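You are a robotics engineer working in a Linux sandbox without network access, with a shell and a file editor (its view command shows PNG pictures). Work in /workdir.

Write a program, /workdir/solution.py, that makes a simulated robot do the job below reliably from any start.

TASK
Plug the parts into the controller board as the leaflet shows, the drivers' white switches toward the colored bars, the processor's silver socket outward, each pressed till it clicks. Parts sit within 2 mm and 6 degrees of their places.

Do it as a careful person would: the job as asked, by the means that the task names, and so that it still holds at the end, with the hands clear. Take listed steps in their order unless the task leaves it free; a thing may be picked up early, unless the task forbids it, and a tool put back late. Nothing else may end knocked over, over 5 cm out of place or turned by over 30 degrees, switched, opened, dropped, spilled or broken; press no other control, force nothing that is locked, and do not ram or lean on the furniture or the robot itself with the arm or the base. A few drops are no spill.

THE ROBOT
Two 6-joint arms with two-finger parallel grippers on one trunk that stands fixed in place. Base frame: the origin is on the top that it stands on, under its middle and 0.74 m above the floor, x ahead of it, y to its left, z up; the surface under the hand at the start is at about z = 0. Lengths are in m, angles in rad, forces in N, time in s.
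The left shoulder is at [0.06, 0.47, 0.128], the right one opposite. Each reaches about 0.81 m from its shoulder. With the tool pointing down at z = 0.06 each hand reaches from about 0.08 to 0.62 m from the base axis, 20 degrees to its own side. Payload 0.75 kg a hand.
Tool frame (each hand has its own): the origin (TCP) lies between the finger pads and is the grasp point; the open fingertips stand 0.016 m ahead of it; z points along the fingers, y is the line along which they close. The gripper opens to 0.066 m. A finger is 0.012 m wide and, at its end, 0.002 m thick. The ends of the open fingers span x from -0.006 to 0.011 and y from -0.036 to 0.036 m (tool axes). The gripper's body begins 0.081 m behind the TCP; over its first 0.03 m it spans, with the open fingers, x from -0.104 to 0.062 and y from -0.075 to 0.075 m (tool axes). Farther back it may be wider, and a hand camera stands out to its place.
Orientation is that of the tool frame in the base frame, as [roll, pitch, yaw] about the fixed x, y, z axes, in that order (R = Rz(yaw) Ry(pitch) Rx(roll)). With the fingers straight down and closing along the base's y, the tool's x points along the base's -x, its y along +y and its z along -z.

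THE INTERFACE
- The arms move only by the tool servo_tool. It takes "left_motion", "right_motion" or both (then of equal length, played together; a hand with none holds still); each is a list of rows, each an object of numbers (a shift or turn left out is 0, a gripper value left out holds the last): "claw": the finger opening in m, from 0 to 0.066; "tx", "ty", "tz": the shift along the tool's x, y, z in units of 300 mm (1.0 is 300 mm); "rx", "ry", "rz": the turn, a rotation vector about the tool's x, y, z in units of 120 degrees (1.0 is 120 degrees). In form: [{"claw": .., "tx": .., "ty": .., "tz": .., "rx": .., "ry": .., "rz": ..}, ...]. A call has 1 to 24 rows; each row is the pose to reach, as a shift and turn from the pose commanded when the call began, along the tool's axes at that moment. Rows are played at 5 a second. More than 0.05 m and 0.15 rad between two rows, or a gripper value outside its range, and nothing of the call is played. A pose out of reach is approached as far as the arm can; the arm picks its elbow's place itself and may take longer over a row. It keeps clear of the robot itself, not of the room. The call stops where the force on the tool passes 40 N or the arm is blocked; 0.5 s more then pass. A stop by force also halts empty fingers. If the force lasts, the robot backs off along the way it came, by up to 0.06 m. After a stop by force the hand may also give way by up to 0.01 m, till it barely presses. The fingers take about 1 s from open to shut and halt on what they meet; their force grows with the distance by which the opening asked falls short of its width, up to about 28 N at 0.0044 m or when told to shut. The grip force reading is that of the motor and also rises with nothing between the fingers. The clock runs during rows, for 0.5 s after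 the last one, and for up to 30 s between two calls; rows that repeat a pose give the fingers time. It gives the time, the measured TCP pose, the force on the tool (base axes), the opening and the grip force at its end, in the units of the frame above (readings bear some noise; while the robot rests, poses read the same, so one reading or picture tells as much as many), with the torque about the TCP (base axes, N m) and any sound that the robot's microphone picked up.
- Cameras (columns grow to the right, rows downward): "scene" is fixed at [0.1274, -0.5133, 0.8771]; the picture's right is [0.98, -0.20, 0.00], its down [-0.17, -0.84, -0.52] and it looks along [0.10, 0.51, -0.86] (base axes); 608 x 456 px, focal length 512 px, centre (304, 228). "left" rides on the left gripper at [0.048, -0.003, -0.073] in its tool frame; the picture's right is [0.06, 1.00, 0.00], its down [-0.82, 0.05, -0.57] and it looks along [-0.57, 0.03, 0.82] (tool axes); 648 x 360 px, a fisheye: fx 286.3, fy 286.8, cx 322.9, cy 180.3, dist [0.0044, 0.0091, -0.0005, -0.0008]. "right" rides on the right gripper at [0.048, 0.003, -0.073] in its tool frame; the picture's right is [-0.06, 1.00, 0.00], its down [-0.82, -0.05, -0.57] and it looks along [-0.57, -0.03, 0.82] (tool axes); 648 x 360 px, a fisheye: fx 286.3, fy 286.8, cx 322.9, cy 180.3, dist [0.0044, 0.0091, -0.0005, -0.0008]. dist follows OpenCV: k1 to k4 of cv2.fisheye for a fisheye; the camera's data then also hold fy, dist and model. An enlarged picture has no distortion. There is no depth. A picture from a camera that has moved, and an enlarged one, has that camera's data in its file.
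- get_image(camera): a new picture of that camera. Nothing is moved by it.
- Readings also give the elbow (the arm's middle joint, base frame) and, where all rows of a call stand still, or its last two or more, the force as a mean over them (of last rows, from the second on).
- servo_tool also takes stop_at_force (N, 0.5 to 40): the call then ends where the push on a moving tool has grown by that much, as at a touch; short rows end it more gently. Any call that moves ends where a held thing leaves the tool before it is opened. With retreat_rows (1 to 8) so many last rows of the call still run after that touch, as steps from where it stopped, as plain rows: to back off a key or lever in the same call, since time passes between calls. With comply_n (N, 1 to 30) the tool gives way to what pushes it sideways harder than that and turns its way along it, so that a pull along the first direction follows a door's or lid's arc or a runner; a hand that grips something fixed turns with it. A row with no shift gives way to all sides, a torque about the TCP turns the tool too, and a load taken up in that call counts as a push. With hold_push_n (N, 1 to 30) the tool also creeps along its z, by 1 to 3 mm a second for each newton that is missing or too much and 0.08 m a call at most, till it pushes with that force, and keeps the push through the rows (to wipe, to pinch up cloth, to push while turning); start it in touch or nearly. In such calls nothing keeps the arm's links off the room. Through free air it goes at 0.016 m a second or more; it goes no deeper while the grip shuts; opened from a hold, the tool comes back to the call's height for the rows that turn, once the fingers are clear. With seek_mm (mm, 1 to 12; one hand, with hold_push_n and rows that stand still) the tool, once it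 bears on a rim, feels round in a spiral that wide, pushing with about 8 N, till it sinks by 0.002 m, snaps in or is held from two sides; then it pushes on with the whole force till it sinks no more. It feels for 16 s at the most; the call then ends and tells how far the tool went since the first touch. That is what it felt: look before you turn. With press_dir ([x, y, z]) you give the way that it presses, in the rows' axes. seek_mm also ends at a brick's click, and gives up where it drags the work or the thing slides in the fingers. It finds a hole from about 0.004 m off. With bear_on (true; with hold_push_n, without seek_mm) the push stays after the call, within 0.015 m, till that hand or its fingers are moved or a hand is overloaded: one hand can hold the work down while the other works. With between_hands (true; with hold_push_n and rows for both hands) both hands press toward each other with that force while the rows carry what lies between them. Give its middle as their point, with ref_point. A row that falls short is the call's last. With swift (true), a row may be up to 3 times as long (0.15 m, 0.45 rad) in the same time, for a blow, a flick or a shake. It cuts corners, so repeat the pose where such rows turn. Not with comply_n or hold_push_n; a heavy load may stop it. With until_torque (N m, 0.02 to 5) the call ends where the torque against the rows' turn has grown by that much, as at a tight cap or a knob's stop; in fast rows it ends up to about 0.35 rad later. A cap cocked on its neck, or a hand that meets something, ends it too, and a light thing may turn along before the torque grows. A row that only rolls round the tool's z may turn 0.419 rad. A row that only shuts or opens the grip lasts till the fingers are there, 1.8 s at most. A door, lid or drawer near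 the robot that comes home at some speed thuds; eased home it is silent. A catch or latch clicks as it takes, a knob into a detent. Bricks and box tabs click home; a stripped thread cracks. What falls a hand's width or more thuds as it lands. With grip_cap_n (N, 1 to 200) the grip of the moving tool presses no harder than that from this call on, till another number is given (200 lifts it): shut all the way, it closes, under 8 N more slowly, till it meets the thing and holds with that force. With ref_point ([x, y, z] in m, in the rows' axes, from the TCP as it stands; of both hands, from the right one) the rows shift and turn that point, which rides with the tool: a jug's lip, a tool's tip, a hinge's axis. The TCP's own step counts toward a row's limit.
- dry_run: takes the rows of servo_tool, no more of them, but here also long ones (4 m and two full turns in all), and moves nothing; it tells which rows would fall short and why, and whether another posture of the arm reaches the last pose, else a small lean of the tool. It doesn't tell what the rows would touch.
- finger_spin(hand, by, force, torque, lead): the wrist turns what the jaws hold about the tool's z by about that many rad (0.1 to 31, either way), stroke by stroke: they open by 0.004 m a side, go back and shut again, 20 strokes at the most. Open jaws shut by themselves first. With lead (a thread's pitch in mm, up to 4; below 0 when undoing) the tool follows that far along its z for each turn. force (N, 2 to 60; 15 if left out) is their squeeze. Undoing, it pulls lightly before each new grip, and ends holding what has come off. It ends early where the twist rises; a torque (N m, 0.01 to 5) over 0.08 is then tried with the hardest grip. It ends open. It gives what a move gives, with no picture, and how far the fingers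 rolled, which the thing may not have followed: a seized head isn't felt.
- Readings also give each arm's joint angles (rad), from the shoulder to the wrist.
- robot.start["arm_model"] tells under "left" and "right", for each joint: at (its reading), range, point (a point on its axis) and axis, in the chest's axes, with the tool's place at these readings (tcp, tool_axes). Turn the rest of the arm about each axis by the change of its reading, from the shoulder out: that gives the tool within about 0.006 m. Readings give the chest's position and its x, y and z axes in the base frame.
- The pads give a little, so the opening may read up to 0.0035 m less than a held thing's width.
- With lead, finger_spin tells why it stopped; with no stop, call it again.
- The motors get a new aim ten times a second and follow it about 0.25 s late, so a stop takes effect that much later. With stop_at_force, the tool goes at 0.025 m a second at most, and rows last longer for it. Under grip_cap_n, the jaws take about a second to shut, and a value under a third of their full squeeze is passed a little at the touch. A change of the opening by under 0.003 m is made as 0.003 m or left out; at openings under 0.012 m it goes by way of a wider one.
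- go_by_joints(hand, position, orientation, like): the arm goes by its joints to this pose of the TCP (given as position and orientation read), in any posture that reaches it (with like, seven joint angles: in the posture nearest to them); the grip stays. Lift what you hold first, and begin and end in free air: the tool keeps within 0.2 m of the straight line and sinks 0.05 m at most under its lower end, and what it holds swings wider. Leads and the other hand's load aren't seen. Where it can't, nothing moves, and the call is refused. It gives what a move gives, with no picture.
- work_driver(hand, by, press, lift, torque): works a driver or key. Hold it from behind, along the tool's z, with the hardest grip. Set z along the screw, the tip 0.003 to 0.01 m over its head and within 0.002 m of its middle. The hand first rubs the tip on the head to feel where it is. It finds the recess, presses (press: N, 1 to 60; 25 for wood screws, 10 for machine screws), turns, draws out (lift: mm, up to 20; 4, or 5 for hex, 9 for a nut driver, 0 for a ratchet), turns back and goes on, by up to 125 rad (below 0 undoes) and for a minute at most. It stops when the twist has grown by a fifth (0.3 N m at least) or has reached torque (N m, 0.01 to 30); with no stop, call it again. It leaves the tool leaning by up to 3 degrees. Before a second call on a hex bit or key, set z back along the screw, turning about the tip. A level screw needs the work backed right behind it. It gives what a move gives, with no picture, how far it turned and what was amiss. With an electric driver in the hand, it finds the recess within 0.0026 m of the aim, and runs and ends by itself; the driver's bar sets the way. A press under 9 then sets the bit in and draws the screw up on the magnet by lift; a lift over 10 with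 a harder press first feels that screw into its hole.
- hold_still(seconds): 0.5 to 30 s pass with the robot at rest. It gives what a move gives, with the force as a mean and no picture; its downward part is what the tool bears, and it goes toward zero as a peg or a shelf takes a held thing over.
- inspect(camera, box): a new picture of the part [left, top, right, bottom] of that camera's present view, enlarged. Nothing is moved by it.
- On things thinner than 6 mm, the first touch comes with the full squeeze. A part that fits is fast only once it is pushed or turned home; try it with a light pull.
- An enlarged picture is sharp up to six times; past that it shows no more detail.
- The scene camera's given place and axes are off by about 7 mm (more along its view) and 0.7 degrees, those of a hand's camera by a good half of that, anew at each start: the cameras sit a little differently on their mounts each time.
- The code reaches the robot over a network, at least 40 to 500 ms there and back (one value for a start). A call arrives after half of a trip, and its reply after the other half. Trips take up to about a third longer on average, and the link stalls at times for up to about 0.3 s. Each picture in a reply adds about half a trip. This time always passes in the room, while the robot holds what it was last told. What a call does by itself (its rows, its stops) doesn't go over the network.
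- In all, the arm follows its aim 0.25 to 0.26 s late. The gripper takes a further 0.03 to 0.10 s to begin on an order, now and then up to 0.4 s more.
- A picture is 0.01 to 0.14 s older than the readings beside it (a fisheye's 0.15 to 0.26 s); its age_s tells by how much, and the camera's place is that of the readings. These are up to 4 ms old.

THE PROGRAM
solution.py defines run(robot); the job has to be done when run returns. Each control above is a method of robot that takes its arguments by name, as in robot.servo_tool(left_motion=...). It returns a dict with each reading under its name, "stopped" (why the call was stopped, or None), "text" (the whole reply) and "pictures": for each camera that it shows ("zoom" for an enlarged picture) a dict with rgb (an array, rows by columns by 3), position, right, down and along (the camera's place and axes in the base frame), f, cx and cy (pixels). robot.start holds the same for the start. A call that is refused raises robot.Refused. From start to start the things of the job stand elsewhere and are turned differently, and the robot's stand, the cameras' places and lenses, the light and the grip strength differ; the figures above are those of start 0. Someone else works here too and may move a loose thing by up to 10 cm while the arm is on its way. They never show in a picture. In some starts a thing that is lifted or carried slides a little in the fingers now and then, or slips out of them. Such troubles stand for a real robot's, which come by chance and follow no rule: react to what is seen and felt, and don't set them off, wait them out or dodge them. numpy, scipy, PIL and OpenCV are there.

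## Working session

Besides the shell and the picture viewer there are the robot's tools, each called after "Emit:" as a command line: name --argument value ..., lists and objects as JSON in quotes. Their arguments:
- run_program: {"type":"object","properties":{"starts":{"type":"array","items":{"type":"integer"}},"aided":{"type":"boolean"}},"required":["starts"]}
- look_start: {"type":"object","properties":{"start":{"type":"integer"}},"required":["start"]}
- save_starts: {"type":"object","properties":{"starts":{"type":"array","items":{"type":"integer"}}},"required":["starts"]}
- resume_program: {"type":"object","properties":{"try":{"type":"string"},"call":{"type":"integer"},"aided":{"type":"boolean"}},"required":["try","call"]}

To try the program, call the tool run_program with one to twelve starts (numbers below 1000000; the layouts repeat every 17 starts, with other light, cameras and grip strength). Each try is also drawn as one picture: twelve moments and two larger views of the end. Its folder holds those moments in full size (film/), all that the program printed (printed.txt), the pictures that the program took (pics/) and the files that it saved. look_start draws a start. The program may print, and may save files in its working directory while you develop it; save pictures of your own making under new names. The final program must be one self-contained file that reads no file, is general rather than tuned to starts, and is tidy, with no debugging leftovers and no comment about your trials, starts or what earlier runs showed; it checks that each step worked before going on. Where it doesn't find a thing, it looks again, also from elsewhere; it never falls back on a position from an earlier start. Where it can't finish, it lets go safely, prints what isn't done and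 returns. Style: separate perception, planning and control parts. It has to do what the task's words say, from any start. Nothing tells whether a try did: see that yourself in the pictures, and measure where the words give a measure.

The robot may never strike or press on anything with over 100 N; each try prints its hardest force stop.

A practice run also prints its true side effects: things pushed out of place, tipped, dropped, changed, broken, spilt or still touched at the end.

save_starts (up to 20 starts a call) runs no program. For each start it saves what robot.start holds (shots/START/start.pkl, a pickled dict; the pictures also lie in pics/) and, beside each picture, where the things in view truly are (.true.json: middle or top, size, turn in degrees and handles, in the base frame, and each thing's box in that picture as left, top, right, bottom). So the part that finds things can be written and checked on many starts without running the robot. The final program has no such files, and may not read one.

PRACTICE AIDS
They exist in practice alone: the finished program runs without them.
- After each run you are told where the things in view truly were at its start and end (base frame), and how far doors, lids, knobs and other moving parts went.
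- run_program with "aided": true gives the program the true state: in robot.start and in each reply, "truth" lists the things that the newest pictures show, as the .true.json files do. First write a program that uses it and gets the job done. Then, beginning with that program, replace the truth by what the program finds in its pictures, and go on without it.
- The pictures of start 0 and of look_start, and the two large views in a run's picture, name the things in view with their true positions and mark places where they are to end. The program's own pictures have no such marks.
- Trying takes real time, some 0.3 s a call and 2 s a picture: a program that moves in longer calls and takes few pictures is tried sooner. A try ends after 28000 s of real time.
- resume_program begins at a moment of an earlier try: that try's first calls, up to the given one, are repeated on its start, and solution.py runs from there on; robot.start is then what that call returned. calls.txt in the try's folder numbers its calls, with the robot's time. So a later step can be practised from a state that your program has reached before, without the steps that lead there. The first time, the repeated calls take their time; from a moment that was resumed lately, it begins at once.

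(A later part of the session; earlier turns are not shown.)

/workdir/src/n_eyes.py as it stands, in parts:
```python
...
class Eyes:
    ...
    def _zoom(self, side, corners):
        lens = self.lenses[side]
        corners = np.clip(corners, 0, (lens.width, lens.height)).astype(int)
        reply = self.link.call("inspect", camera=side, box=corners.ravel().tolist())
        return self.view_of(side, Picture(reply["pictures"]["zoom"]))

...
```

Emit:
resume_program --try "036_start1017" --call 502 --aided true

```text
start 1017: the program ran to its end; ended at 1028 s after 2 calls; force stops 0; side effects: none; picture: runs/037_start1017/film.png
truly, at the start (base frame, m): blue stepper driver middle [0.471, 0.045, 0.014], turned -107.0 degrees; green terminal block middle [0.373, -0.321, 0.011], turned -33.0 degrees; blue stepper driver middle [0.493, 0.313, 0.014], turned 130.0 degrees; green terminal block middle [0.327, -0.17, 0.011], turned -108.0 degrees; blue stepper driver middle [0.324, 0.289, 0.014], turned -57.0 degrees; green terminal block middle [0.506, -0.218, 0.011], turned -54.0 degrees; gold stepper driver middle [0.22, 0.174, 0.011], turned 6.0 degrees; green terminal block middle [0.128, 0.059, 0.011], turned 161.0 degrees; gold stepper driver middle [0.086, 0.194, 0.011], turned -75.0 degrees; green terminal block middle [0.463, -0.184, 0.011], turned -23.0 degrees; gold stepper driver middle [0.309, 0.37, 0.011], turned -163.0 degrees; green terminal block middle [0.406, -0.236, 0.011], turned 0.0 degrees; red processor module middle [0.405, 0.31, 0.012], turned -49.0 degrees; black relay middle [0.084, 0.072, 0.018], turned 0.0 degrees; red fuse middle [0.263, -0.094, 0.004], turned 80.0 degrees; yellow fuse middle [0.354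, -0.234, 0.002], turned -147.0 degrees
truly, at the end (base frame, m): blue stepper driver middle [0.343, 0.081, 0.028], turned -90.0 degrees; green terminal block middle [0.393, 0.039, 0.025], turned -90.0 degrees; blue stepper driver middle [0.343, 0.165, 0.028], turned -90.0 degrees; green terminal block middle [0.393, -0.003, 0.025], turned 90.0 degrees; blue stepper driver middle [0.343, 0.123, 0.028], turned -90.0 degrees; gold stepper driver middle [0.343, 0.039, 0.026], turned -90.0 degrees; green terminal block middle [0.393, 0.165, 0.025], turned -90.0 degrees; gold stepper driver middle [0.343, -0.003, 0.026], turned -90.0 degrees; green terminal block middle [0.393, 0.081, 0.025], turned 90.0 degrees; gold stepper driver middle [0.343, -0.045, 0.026], turned -90.0 degrees; green terminal block middle [0.393, -0.045, 0.025], turned -90.0 degrees; red processor module middle [0.287, 0.14, 0.027], turned -90.0 degrees; black relay middle [0.287, -0.04, 0.032], turned -90.0 degrees; red fuse middle [0.287, 0.06, 0.024], turned 89.0 degrees; yellow fuse middle [0.287, 0.015, 0.024], turned 90.0 degrees; heat sink carton middle [0.615, -0.43, 0.04], turned -86.0 degrees
{'name': 'blue stepper driver', 'centre': [0.343, 0.081, 0.028], 'size': [0.024, 0.032, 0.027], 'yaw': -90.0, 'tilt': 1, 'foot_top_z': [0.015, 0.042]}
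{'name': 'green terminal block', 'centre': [0.393, 0.039, 0.025], 'size': [0.021, 0.014, 0.022], 'yaw': -90.0, 'tilt': 0, 'foot_top_z': [0.014, 0.036]}
{'name': 'blue stepper driver', 'centre': [0.343, 0.165, 0.028], 'size': [0.024, 0.032, 0.027], 'yaw': -90.0, 'tilt': 0, 'foot_top_z': [0.015, 0.042]}
{'name': 'green terminal block', 'centre': [0.393, -0.003, 0.025], 'size': [0.021, 0.014, 0.022], 'yaw': 90.0, 'tilt': 0, 'foot_top_z': [0.014, 0.036]}
{'name': 'blue stepper driver', 'centre': [0.343, 0.123, 0.028], 'size': [0.024, 0.032, 0.027], 'yaw': -90.0, 'tilt': 1, 'foot_top_z': [0.015, 0.042]}
{'name': 'green terminal block', 'centre': [0.393, 0.123, 0.025], 'size': [0.021, 0.014, 0.022], 'yaw': 90.0, 'tilt': 0, 'foot_top_z': [0.014, 0.036]}
{'name': 'gold stepper driver', 'centre': [0.343, 0.039, 0.026], 'size': [0.024, 0.032, 0.022], 'yaw': -90.0, 'tilt': 1, 'foot_top_z': [0.015, 0.038]}
{'name': 'green terminal block', 'centre': [0.393, 0.165, 0.025], 'size': [0.021, 0.014, 0.022], 'yaw': -90.0, 'tilt': 0, 'foot_top_z': [0.014, 0.036]}
{'name': 'gold stepper driver', 'centre': [0.343, -0.003, 0.026], 'size': [0.024, 0.032, 0.022], 'yaw': -90.0, 'tilt': 1, 'foot_top_z': [0.015, 0.037]}
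{'name': 'green terminal block', 'centre': [0.393, 0.081, 0.025], 'size': [0.021, 0.014, 0.022], 'yaw': 90.0, 'tilt': 0, 'foot_top_z': [0.014, 0.036]}
{'name': 'gold stepper driver', 'centre': [0.343, -0.045, 0.026], 'size': [0.024, 0.032, 0.022], 'yaw': -90.0, 'tilt': 1, 'foot_top_z': [0.015, 0.038]}
{'name': 'green terminal block', 'centre': [0.393, -0.045, 0.025], 'size': [0.021, 0.014, 0.022], 'yaw': -90.0, 'tilt': 0, 'foot_top_z': [0.014, 0.036]}
{'name': 'red processor module', 'centre': [0.287, 0.14, 0.027], 'size': [0.062, 0.02, 0.024], 'yaw': -90.0, 'tilt': 1, 'foot_top_z': [0.015, 0.039]}
{'name': 'black relay', 'centre': [0.287, -0.04, 0.032], 'size': [0.026, 0.026, 0.036], 'yaw': -90.0, 'tilt': 1, 'foot_top_z': [0.014, 0.05]}
{'name': 'red fuse', 'centre': [0.287, 0.06, 0.024], 'size': [0.019, 0.005, 0.019], 'yaw': 89.0, 'tilt': 1, 'foot_top_z': [0.015, 0.034]}
{'name': 'yellow fuse', 'centre': [0.287, 0.015, 0.024], 'size': [0.019, 0.005, 0.019], 'yaw': 90.0, 'tilt': 1, 'foot_top_z': [0.015, 0.034]}
```

```bash
cd /workdir && cp old/final_b.py solution.py && cmp solution.py runs/036_start1017/solution.py && echo restored; ls -d runs/037*; ls runs/037*/pics | tail
```

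```text
restored
runs/037_start1017
554_scene.json
554_scene.png
555_zoom.json
555_zoom.png
```

```bash
cd /workdir && cat > /tmp/zm.py <<'E'
import sys,glob,cv2,numpy as np
d=sys.argv[1]; lo=int(sys.argv[3]) if len(sys.argv)>3 else 0; hi=int(sys.argv[4]) if len(sys.argv)>4 else 9999
S=int(sys.argv[5]) if len(sys.argv)>5 else 140; n=1680//S
fs=[f for f in sorted(glob.glob(f'/workdir/runs/{d}/pics/*_zoom.png')) if lo<=int(f.split('/')[-1][:3])<=hi]
T=[]
for f in fs:
    im=cv2.imread(f); h,w=im.shape[:2]
    im=im[int(h*.25):int(h*.9),int(w*.18):int(w*.83)]
    t=cv2.resize(im,(S,S),interpolation=cv2.INTER_AREA)
    t=np.uint8(255*(t/255.)**0.75)
    cv2.putText(t,f.split('/')[-1][:3],(2,12),0,0.42,(0,255,255),1); T.append(t)
while len(T)%n: T.append(T[0]*0)
cv2.imwrite(sys.argv[2],np.vstack([np.hstack(T[i:i+n]) for i in range(0,len(T),n)]))
E
rm -f tmp/a.png tmp/b.png; python /tmp/zm.py 036_start1014 tmp/a.png; python /tmp/zm.py 036_start1020 tmp/b.png
```

```text
(no output)
```

View /workdir/tmp/a.png

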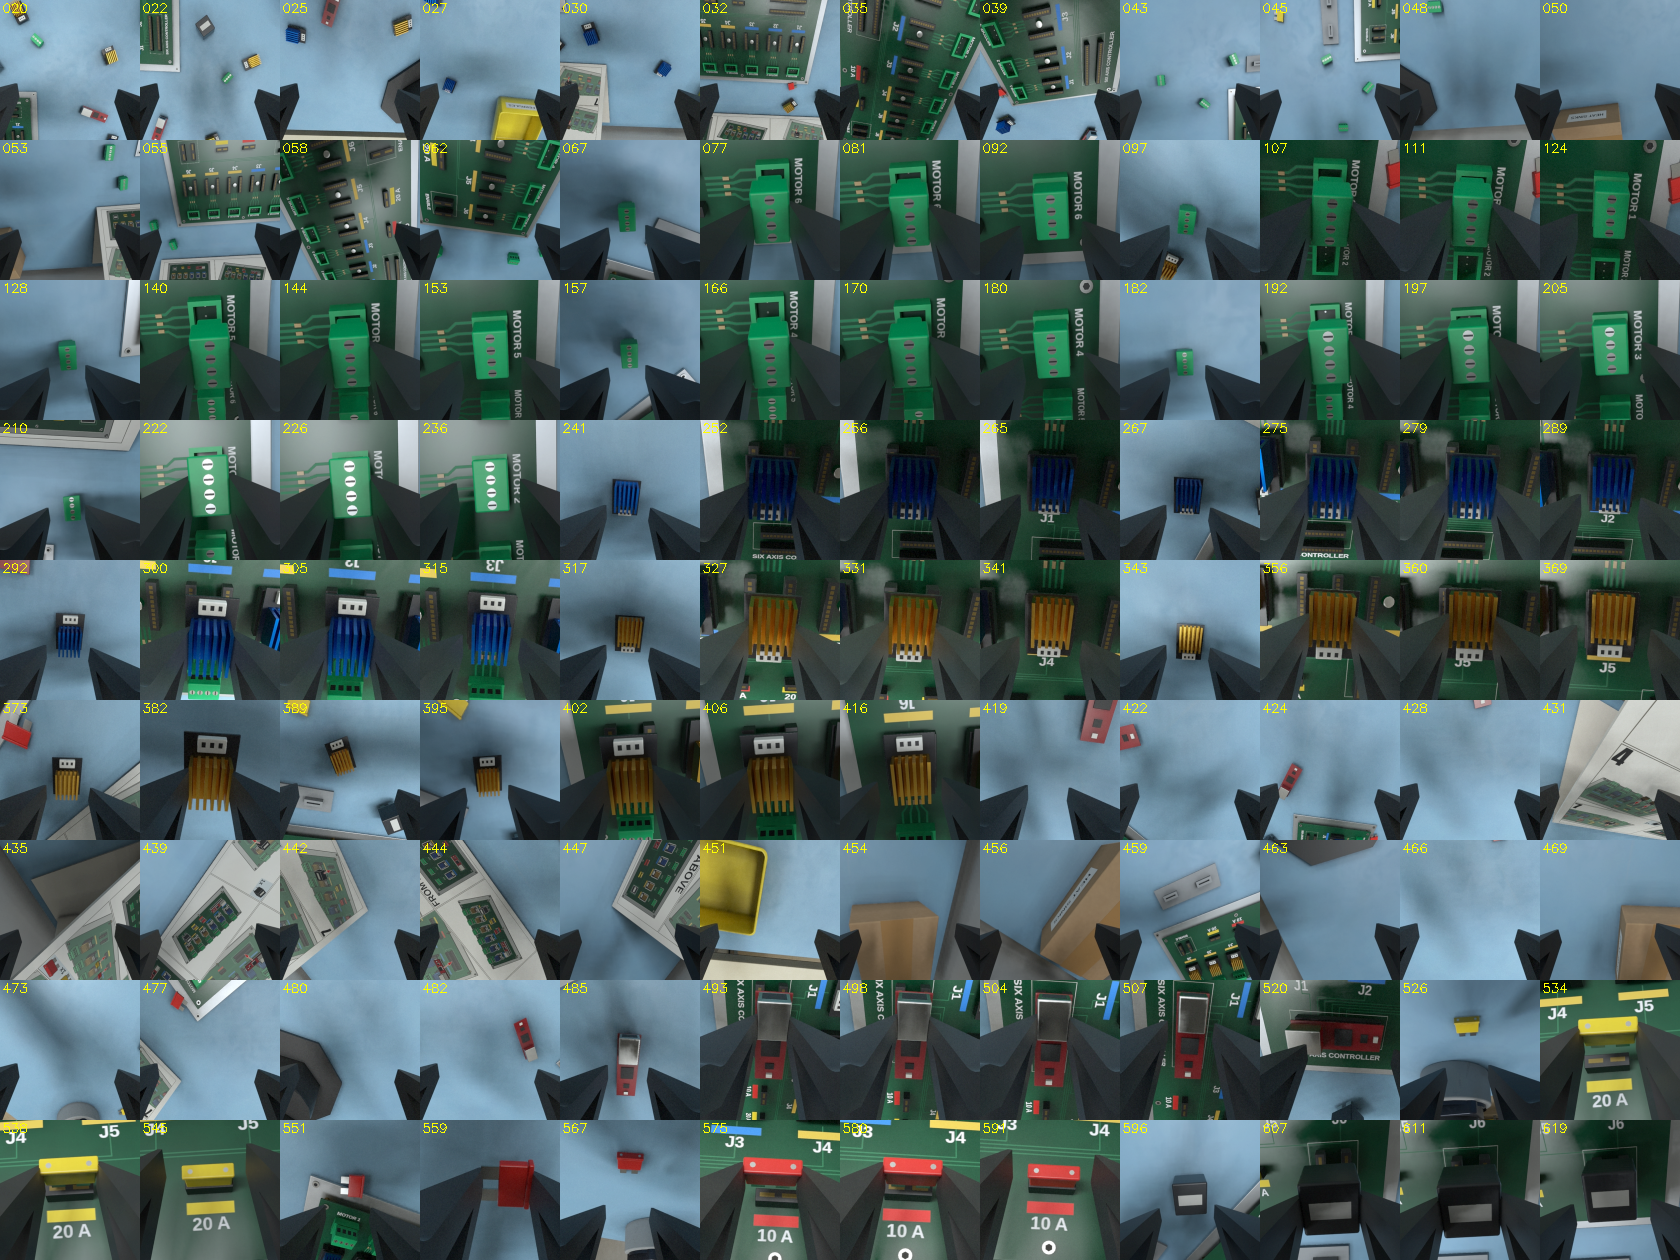

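View /workdir/tmp/b.png

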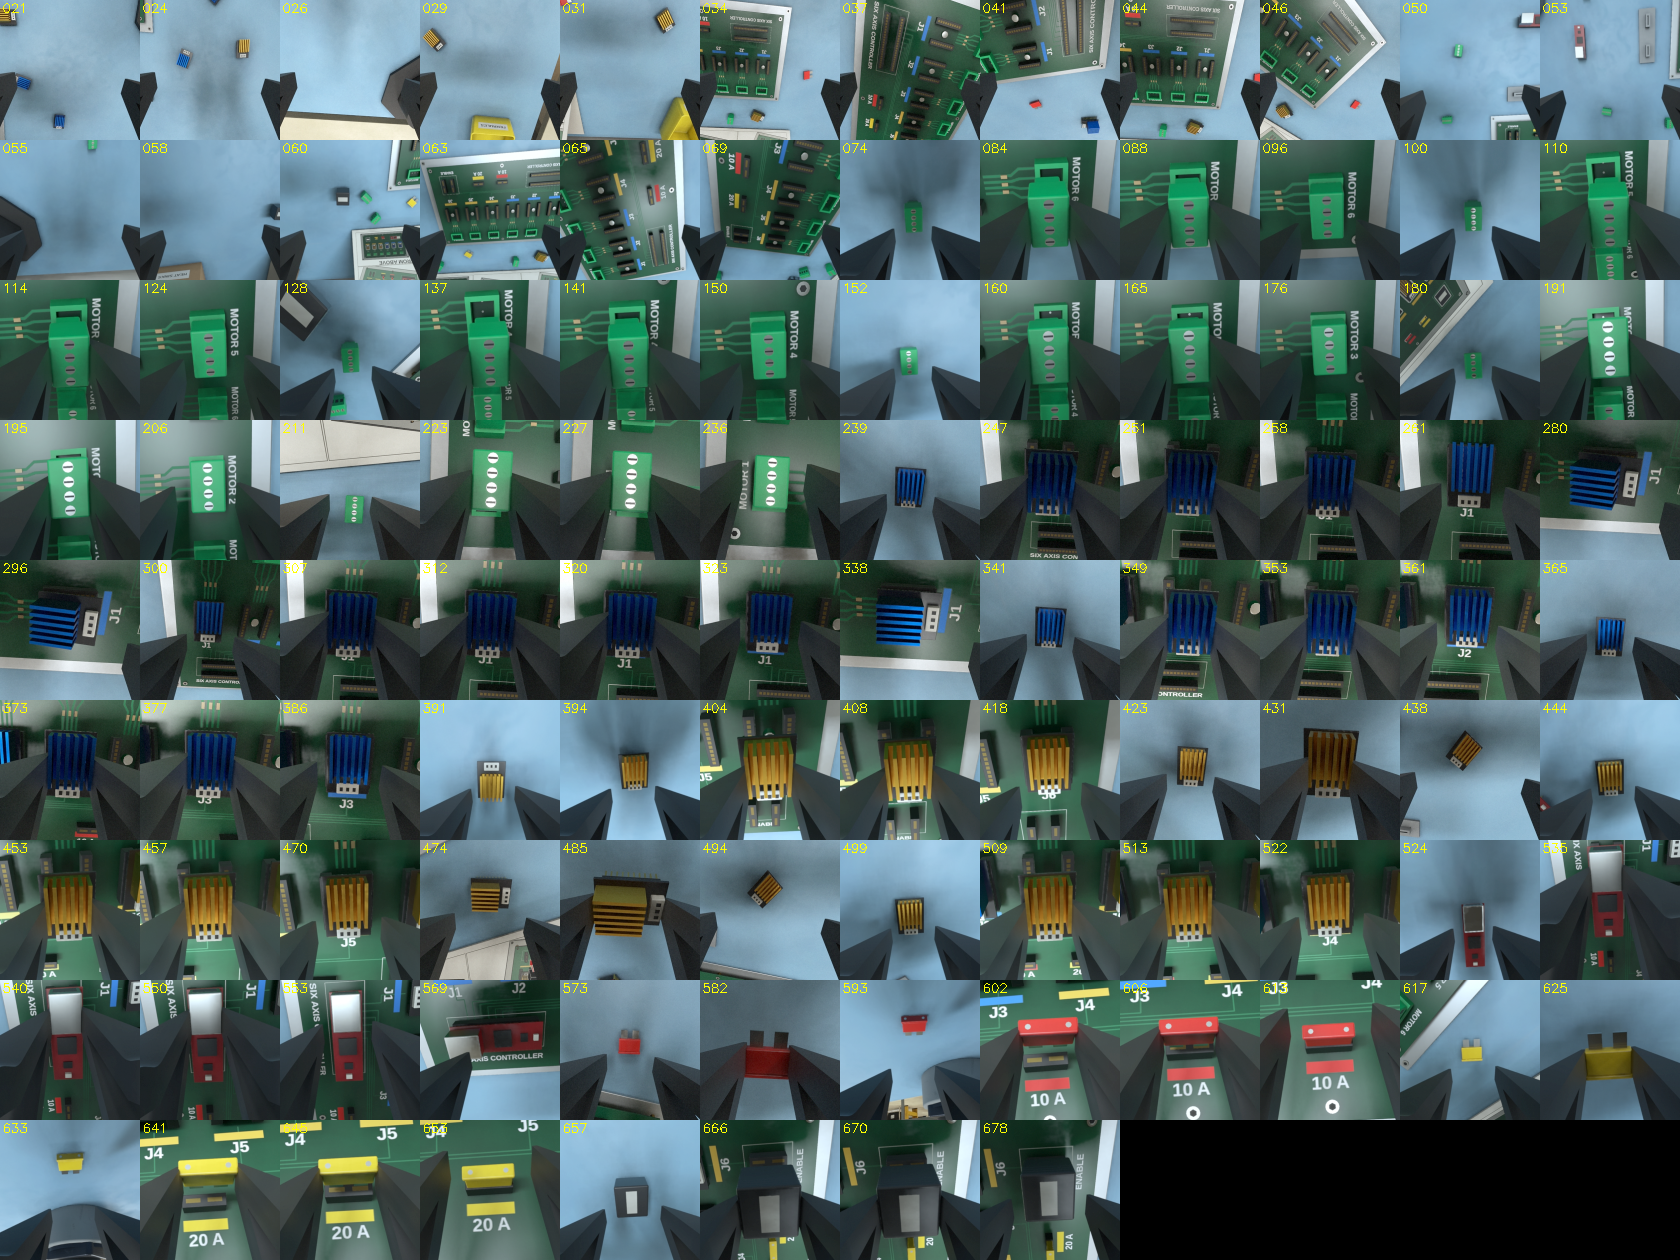

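```bash
cd /workdir && rm -f tmp/m*.png; for s in 1012 1013 1015 1016 1017 1018 1019 1021 1022 1023; do python /tmp/zm.py 036_start$s tmp/m$s.png 64 999 105; done; python - <<'E'
import cv2,numpy as np
L=[1012,1013,1015,1016,1017,1018,1019,1021,1022,1023]
for k in range(5):
    ims=[]
    for s in L[2*k:2*k+2]:
        im=cv2.imread(f'tmp/m{s}.png'); im=cv2.copyMakeBorder(im,22,0,0,0,0); cv2.putText(im,str(s),(4,17),0,0.6,(255,255,255),2); ims.append(im)
    cv2.imwrite(f'tmp/mm{k}.png',np.vstack(ims))
E
```

```text
(no output)
```

View /workdir/tmp/mm0.png

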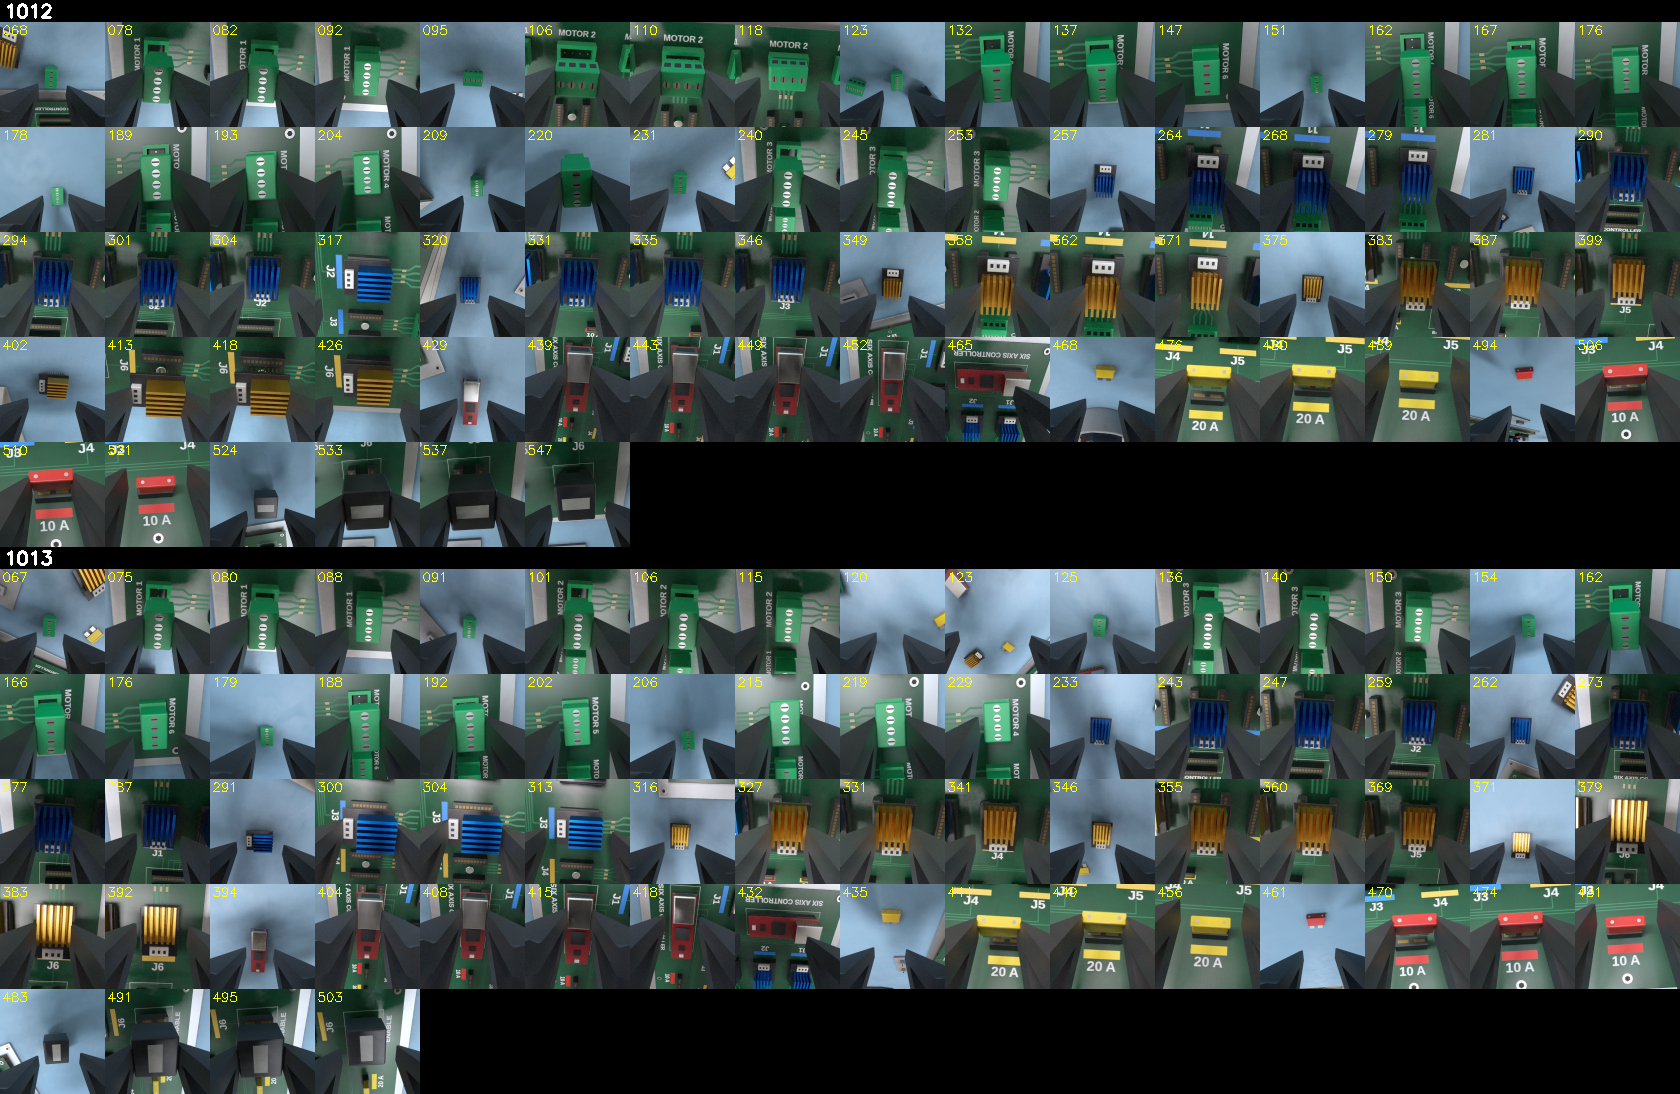

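View /workdir/tmp/mm1.png

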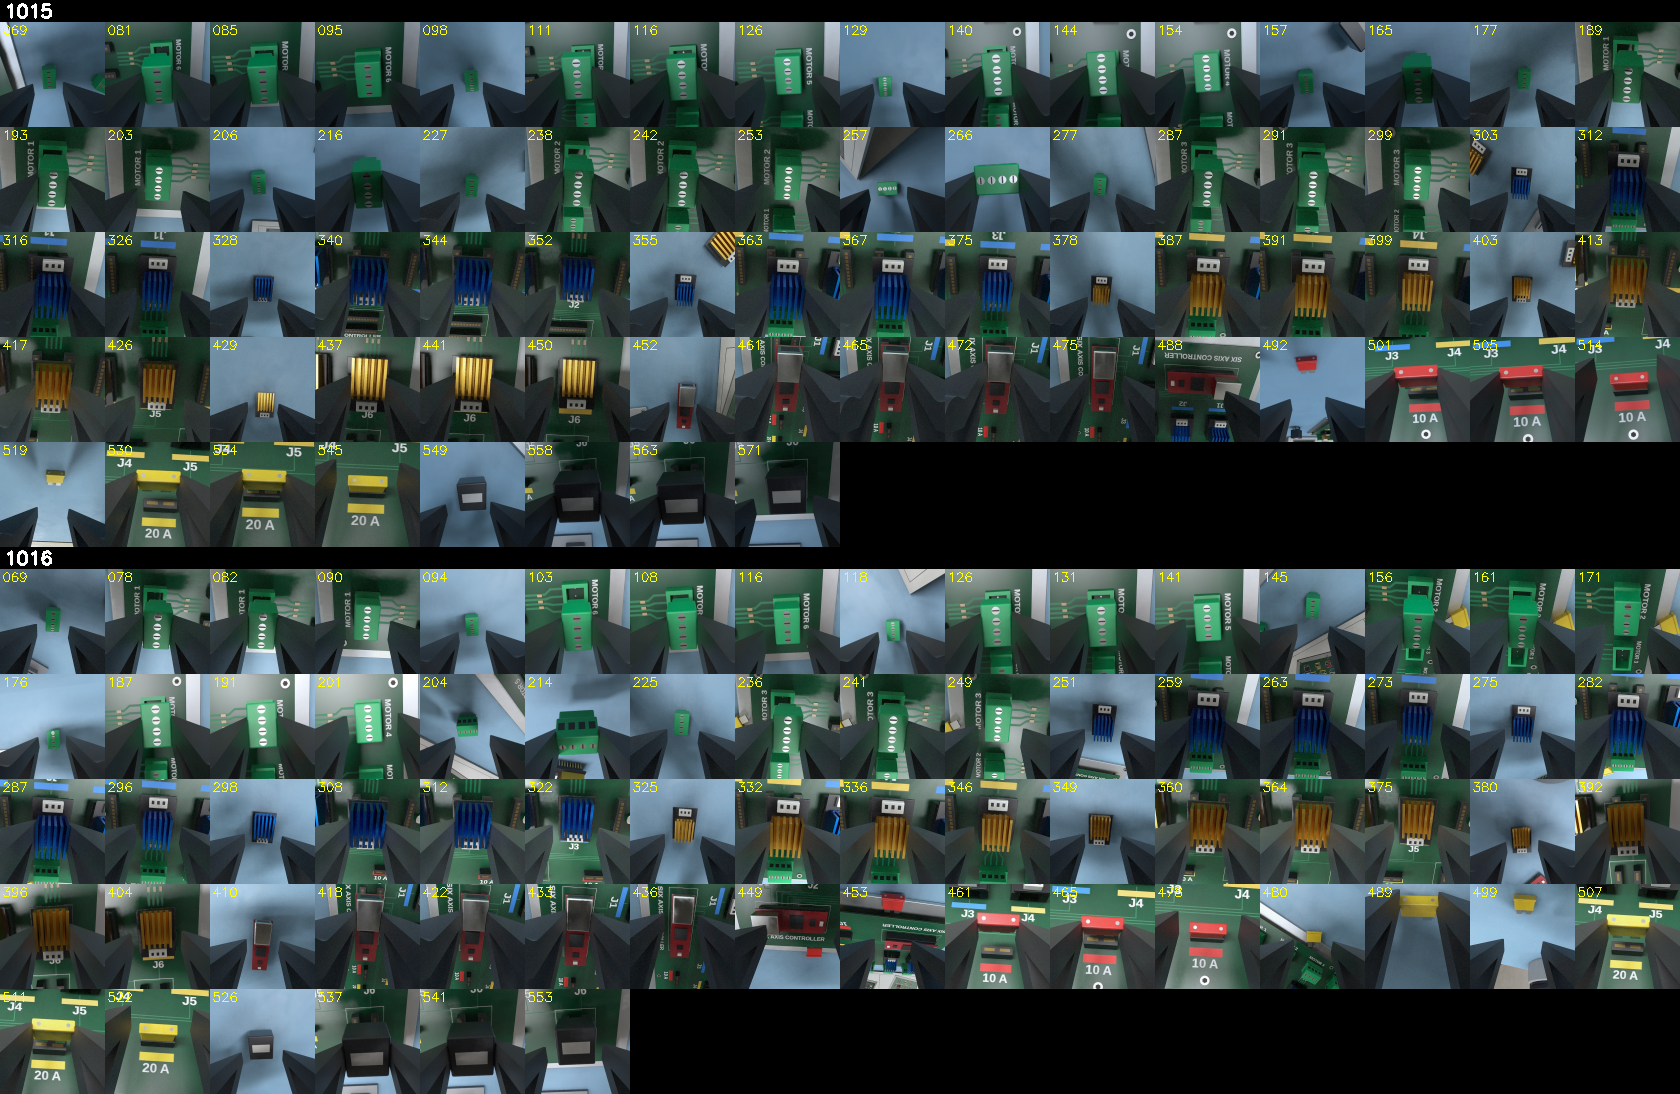

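View /workdir/tmp/mm2.png

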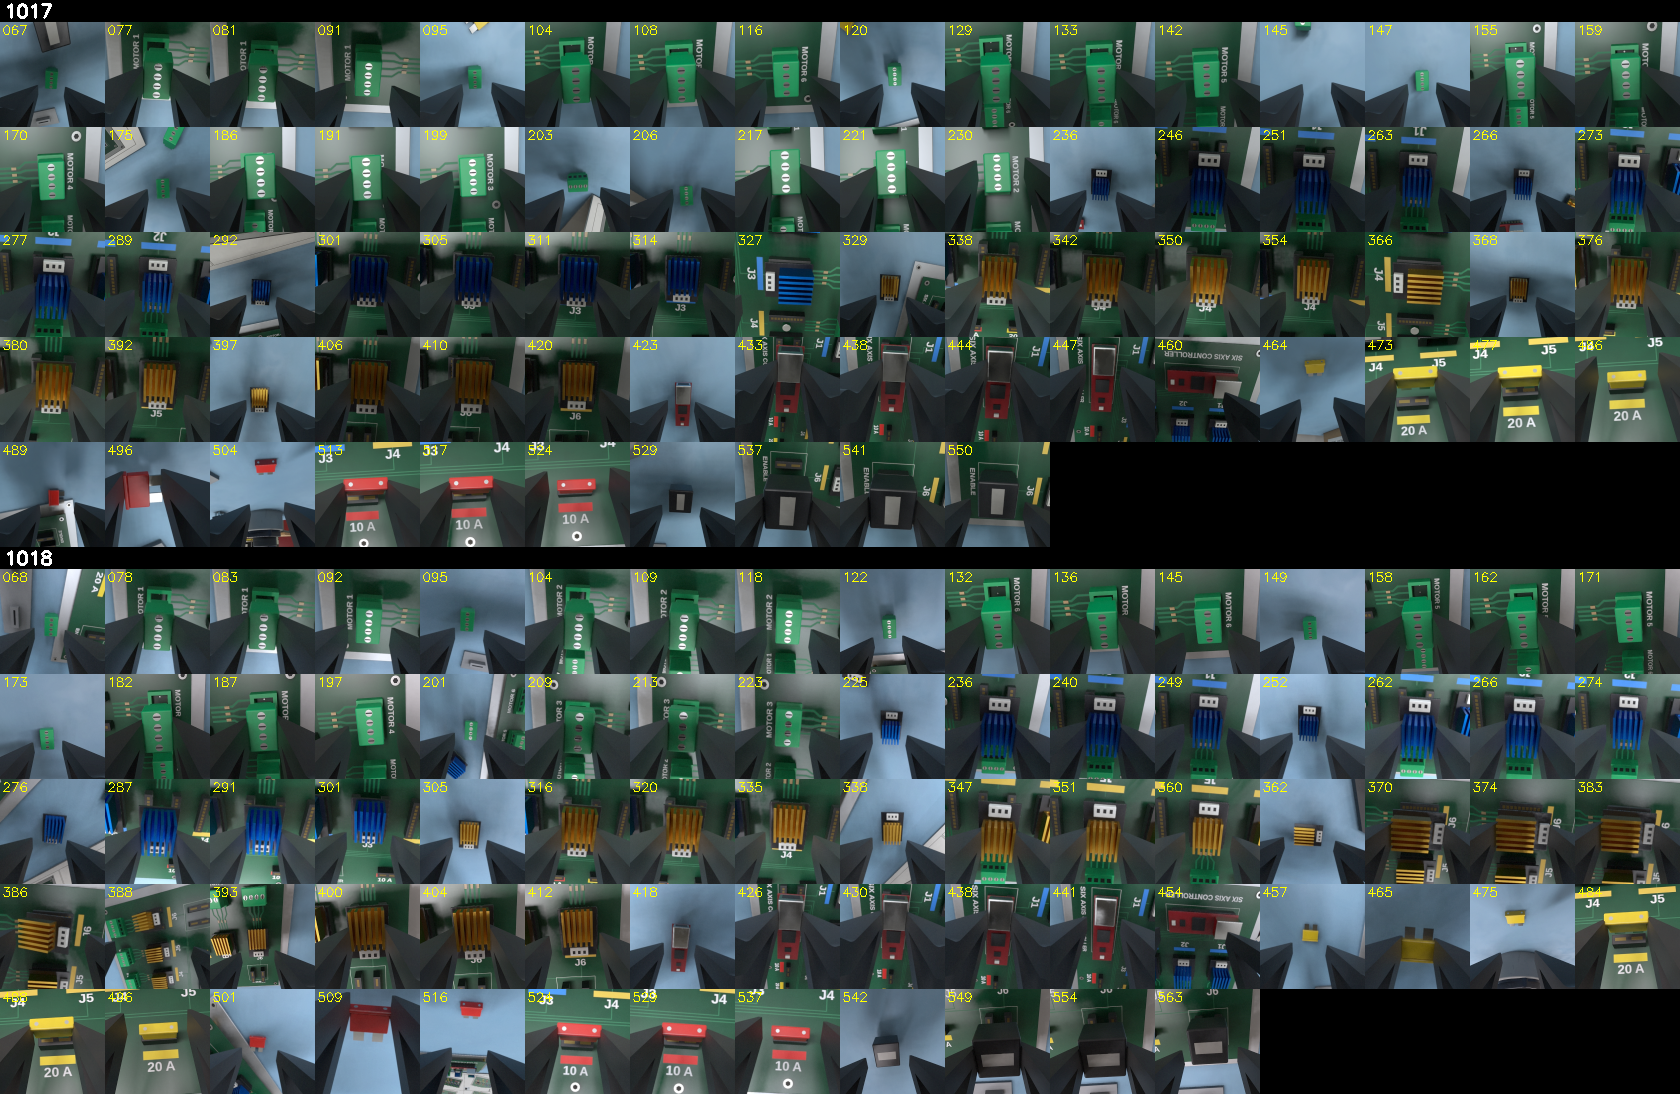

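View /workdir/tmp/mm3.png

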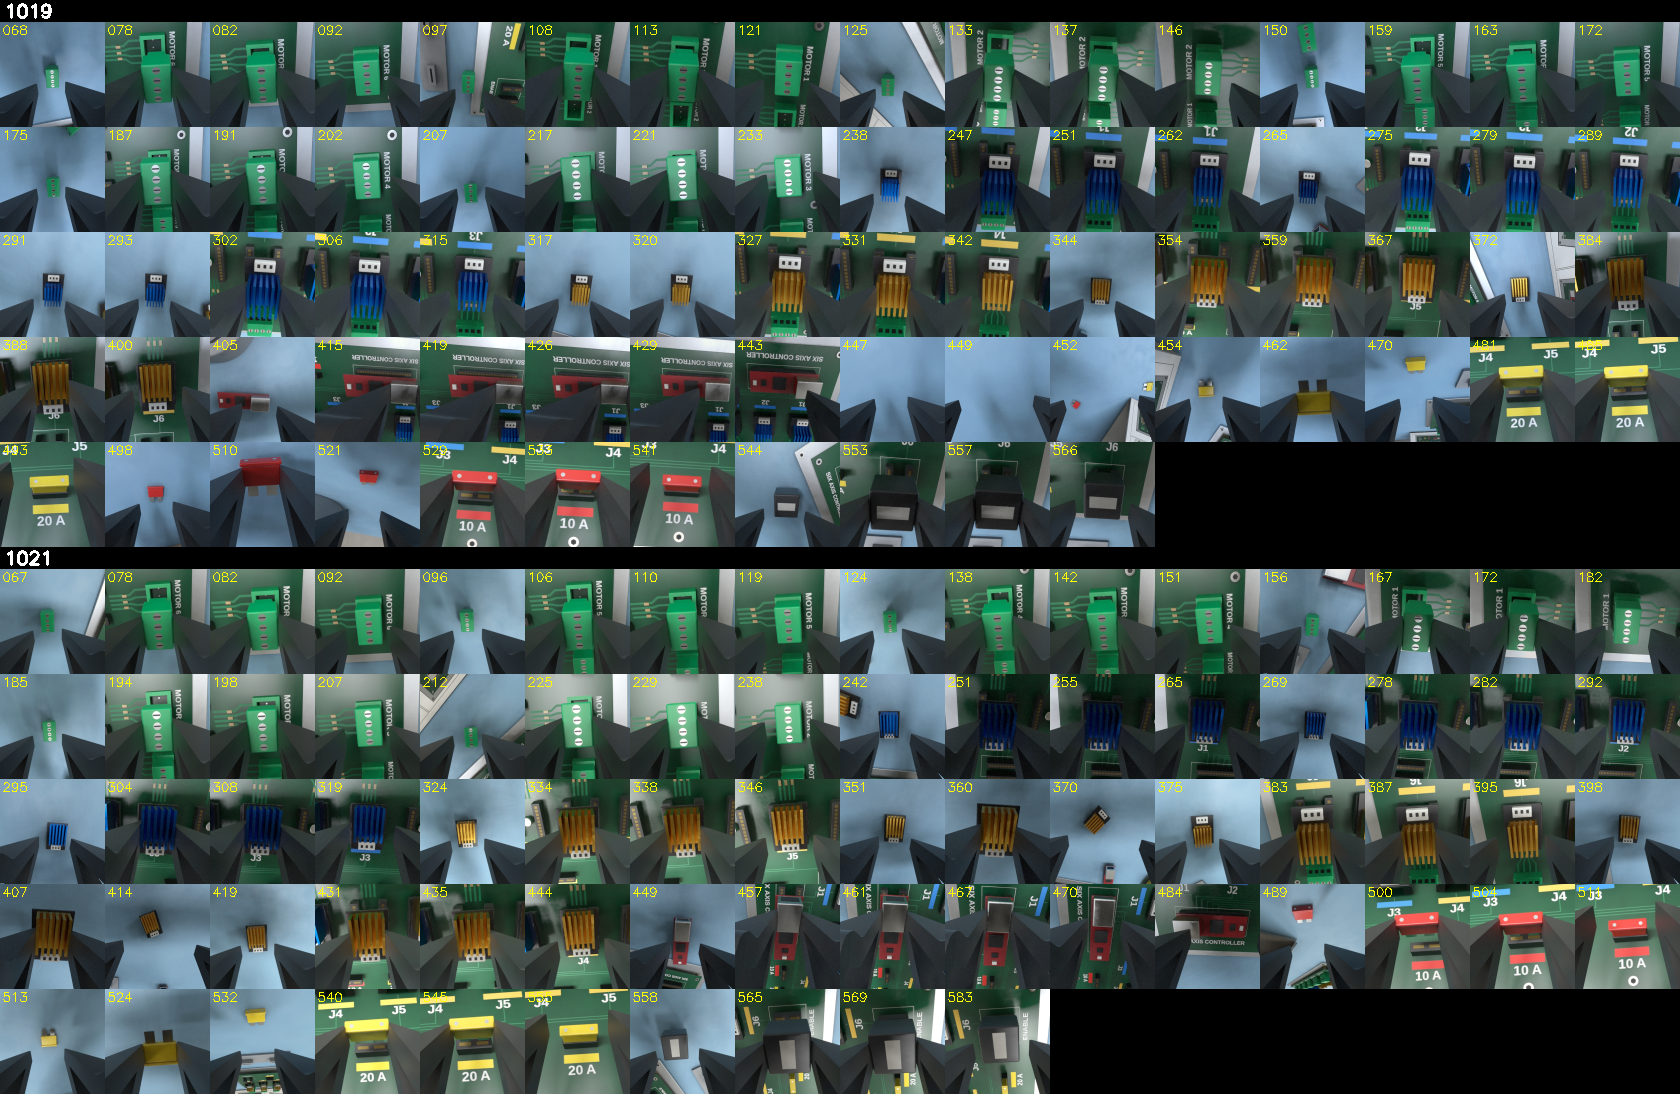

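View /workdir/tmp/mm4.png

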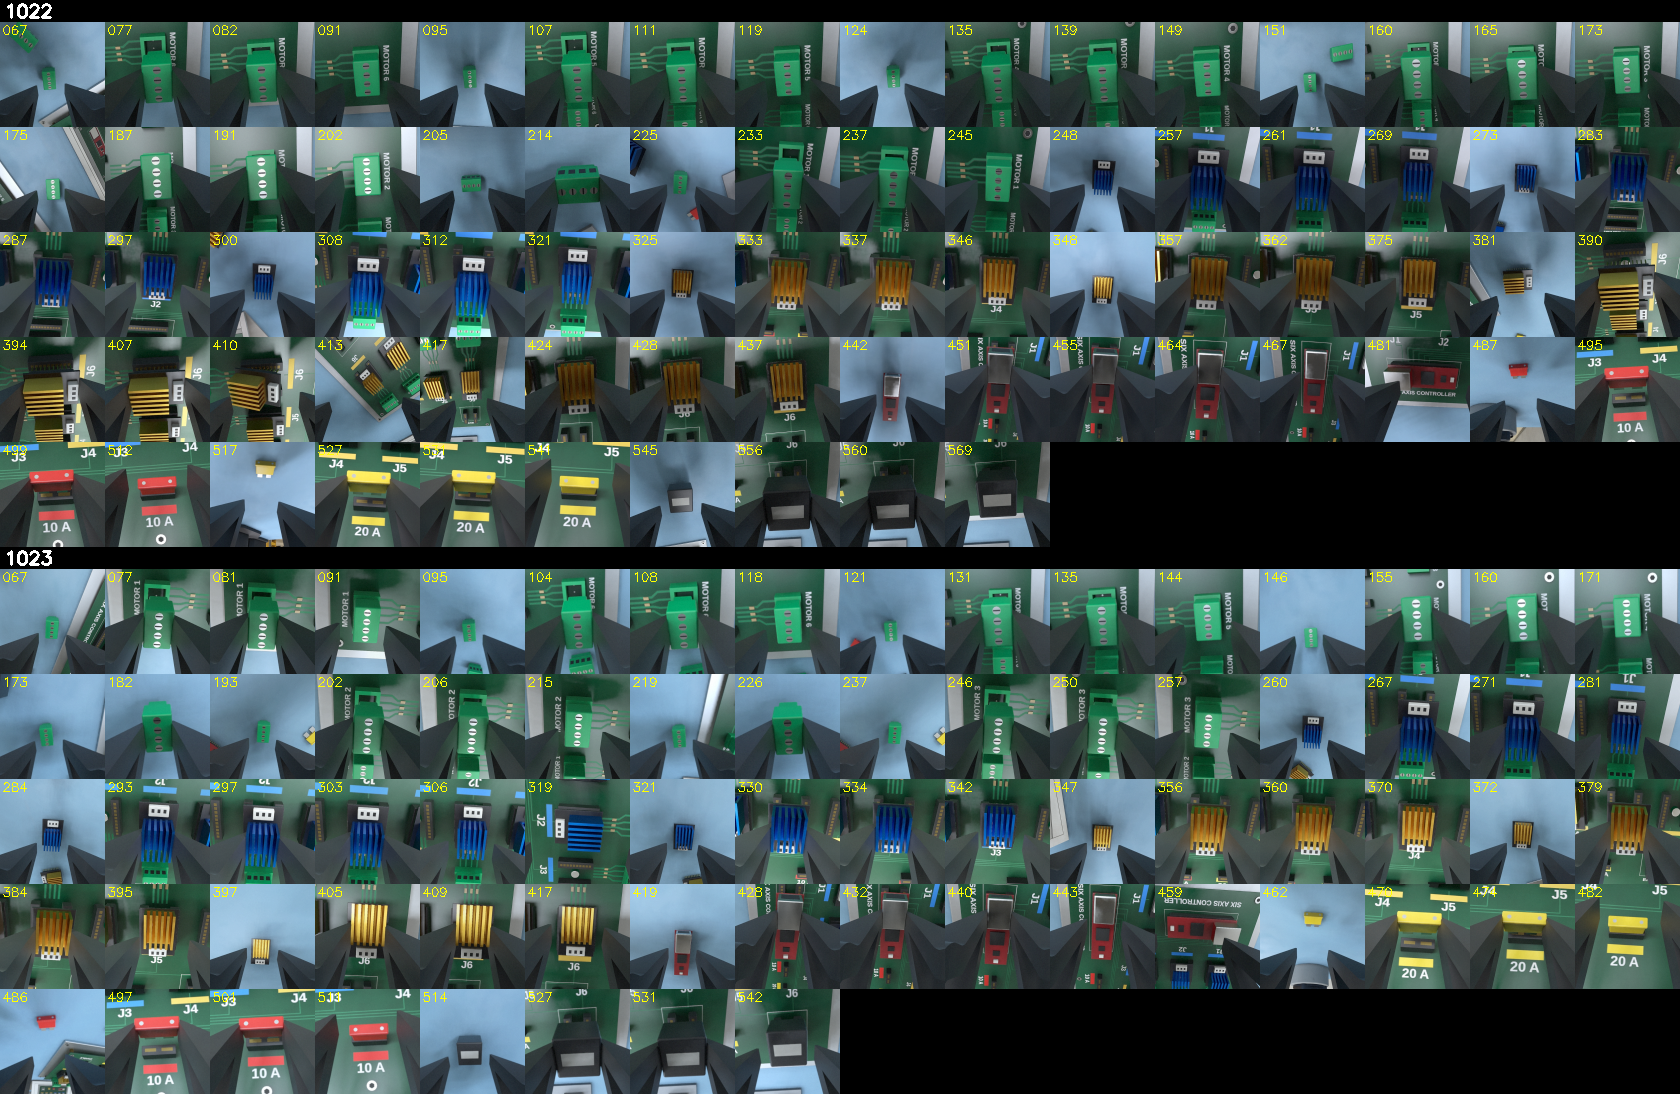

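```bash
cd /workdir && cmp solution.py runs/036_start1023/solution.py && echo "same file as tried"; grep -n -E "^(import|from) " solution.py; grep -n -i -E "\btrial|\bstart [0-9]|earlier run|debug|todo|imwrite|np\.load|open\(" solution.py; grep -n "print(" solution.py; sed -n 1,22p solution.py; grep -n -E "^# ?(=|-){3,}|^# [A-Z]{4,}" solution.py | head -30
```

```text
same file as tried
8:import contextlib
9:import itertools
10:import re
11:from dataclasses import dataclass, replace
12:from functools import lru_cache
14:import cv2
15:import numpy as np
16:from scipy.optimize import linprog
17:from scipy.spatial import ConvexHull
18:from scipy.spatial.transform import Rotation
2498:                print(f"Trying again: {mishap}.")
2510:            print(f"Stopped: {mishap}.")
2514:        print("Not done: " + ", ".join(undone) if undone else "All parts are plugged in and have clicked.")
"""Plugs the parts into the controller board in the leaflet's order, each until it clicks.

Perception fits box models of the board, the parts and the fingers to the hand cameras' pictures, and works out from them
where the hands truly are. Planning chooses the part, the hand and the grip. Control brings each part over its socket by
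sight, lands its pins by touch, pushes until the click is heard, and looks at the result before it goes on.
"""

import contextlib
import itertools
import re
from dataclasses import dataclass, replace
from functools import lru_cache

import cv2
import numpy as np
from scipy.optimize import linprog
from scipy.spatial import ConvexHull
from scipy.spatial.transform import Rotation

MM = 0.001
DEG = np.pi / 180
X, Y, Z = np.eye(3)
25:# ======================================================================================
27:# ======================================================================================
117:# ======================================================================================
119:# ======================================================================================
427:# ======================================================================================
429:# ======================================================================================
595:# ======================================================================================
597:# ======================================================================================
708:# ======================================================================================
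710:# ======================================================================================
827:# ======================================================================================
829:# ======================================================================================
1207:# ======================================================================================
1209:# ======================================================================================
1255:# ======================================================================================
1257:# ======================================================================================
1441:# ======================================================================================
1443:# ======================================================================================
1726:# ======================================================================================
1728:# ======================================================================================
1926:# ======================================================================================
1928:# ======================================================================================
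2051:# ======================================================================================
2053:# ======================================================================================
2101:# ======================================================================================
2103:# ======================================================================================
2225:# ======================================================================================
2227:# ======================================================================================
```

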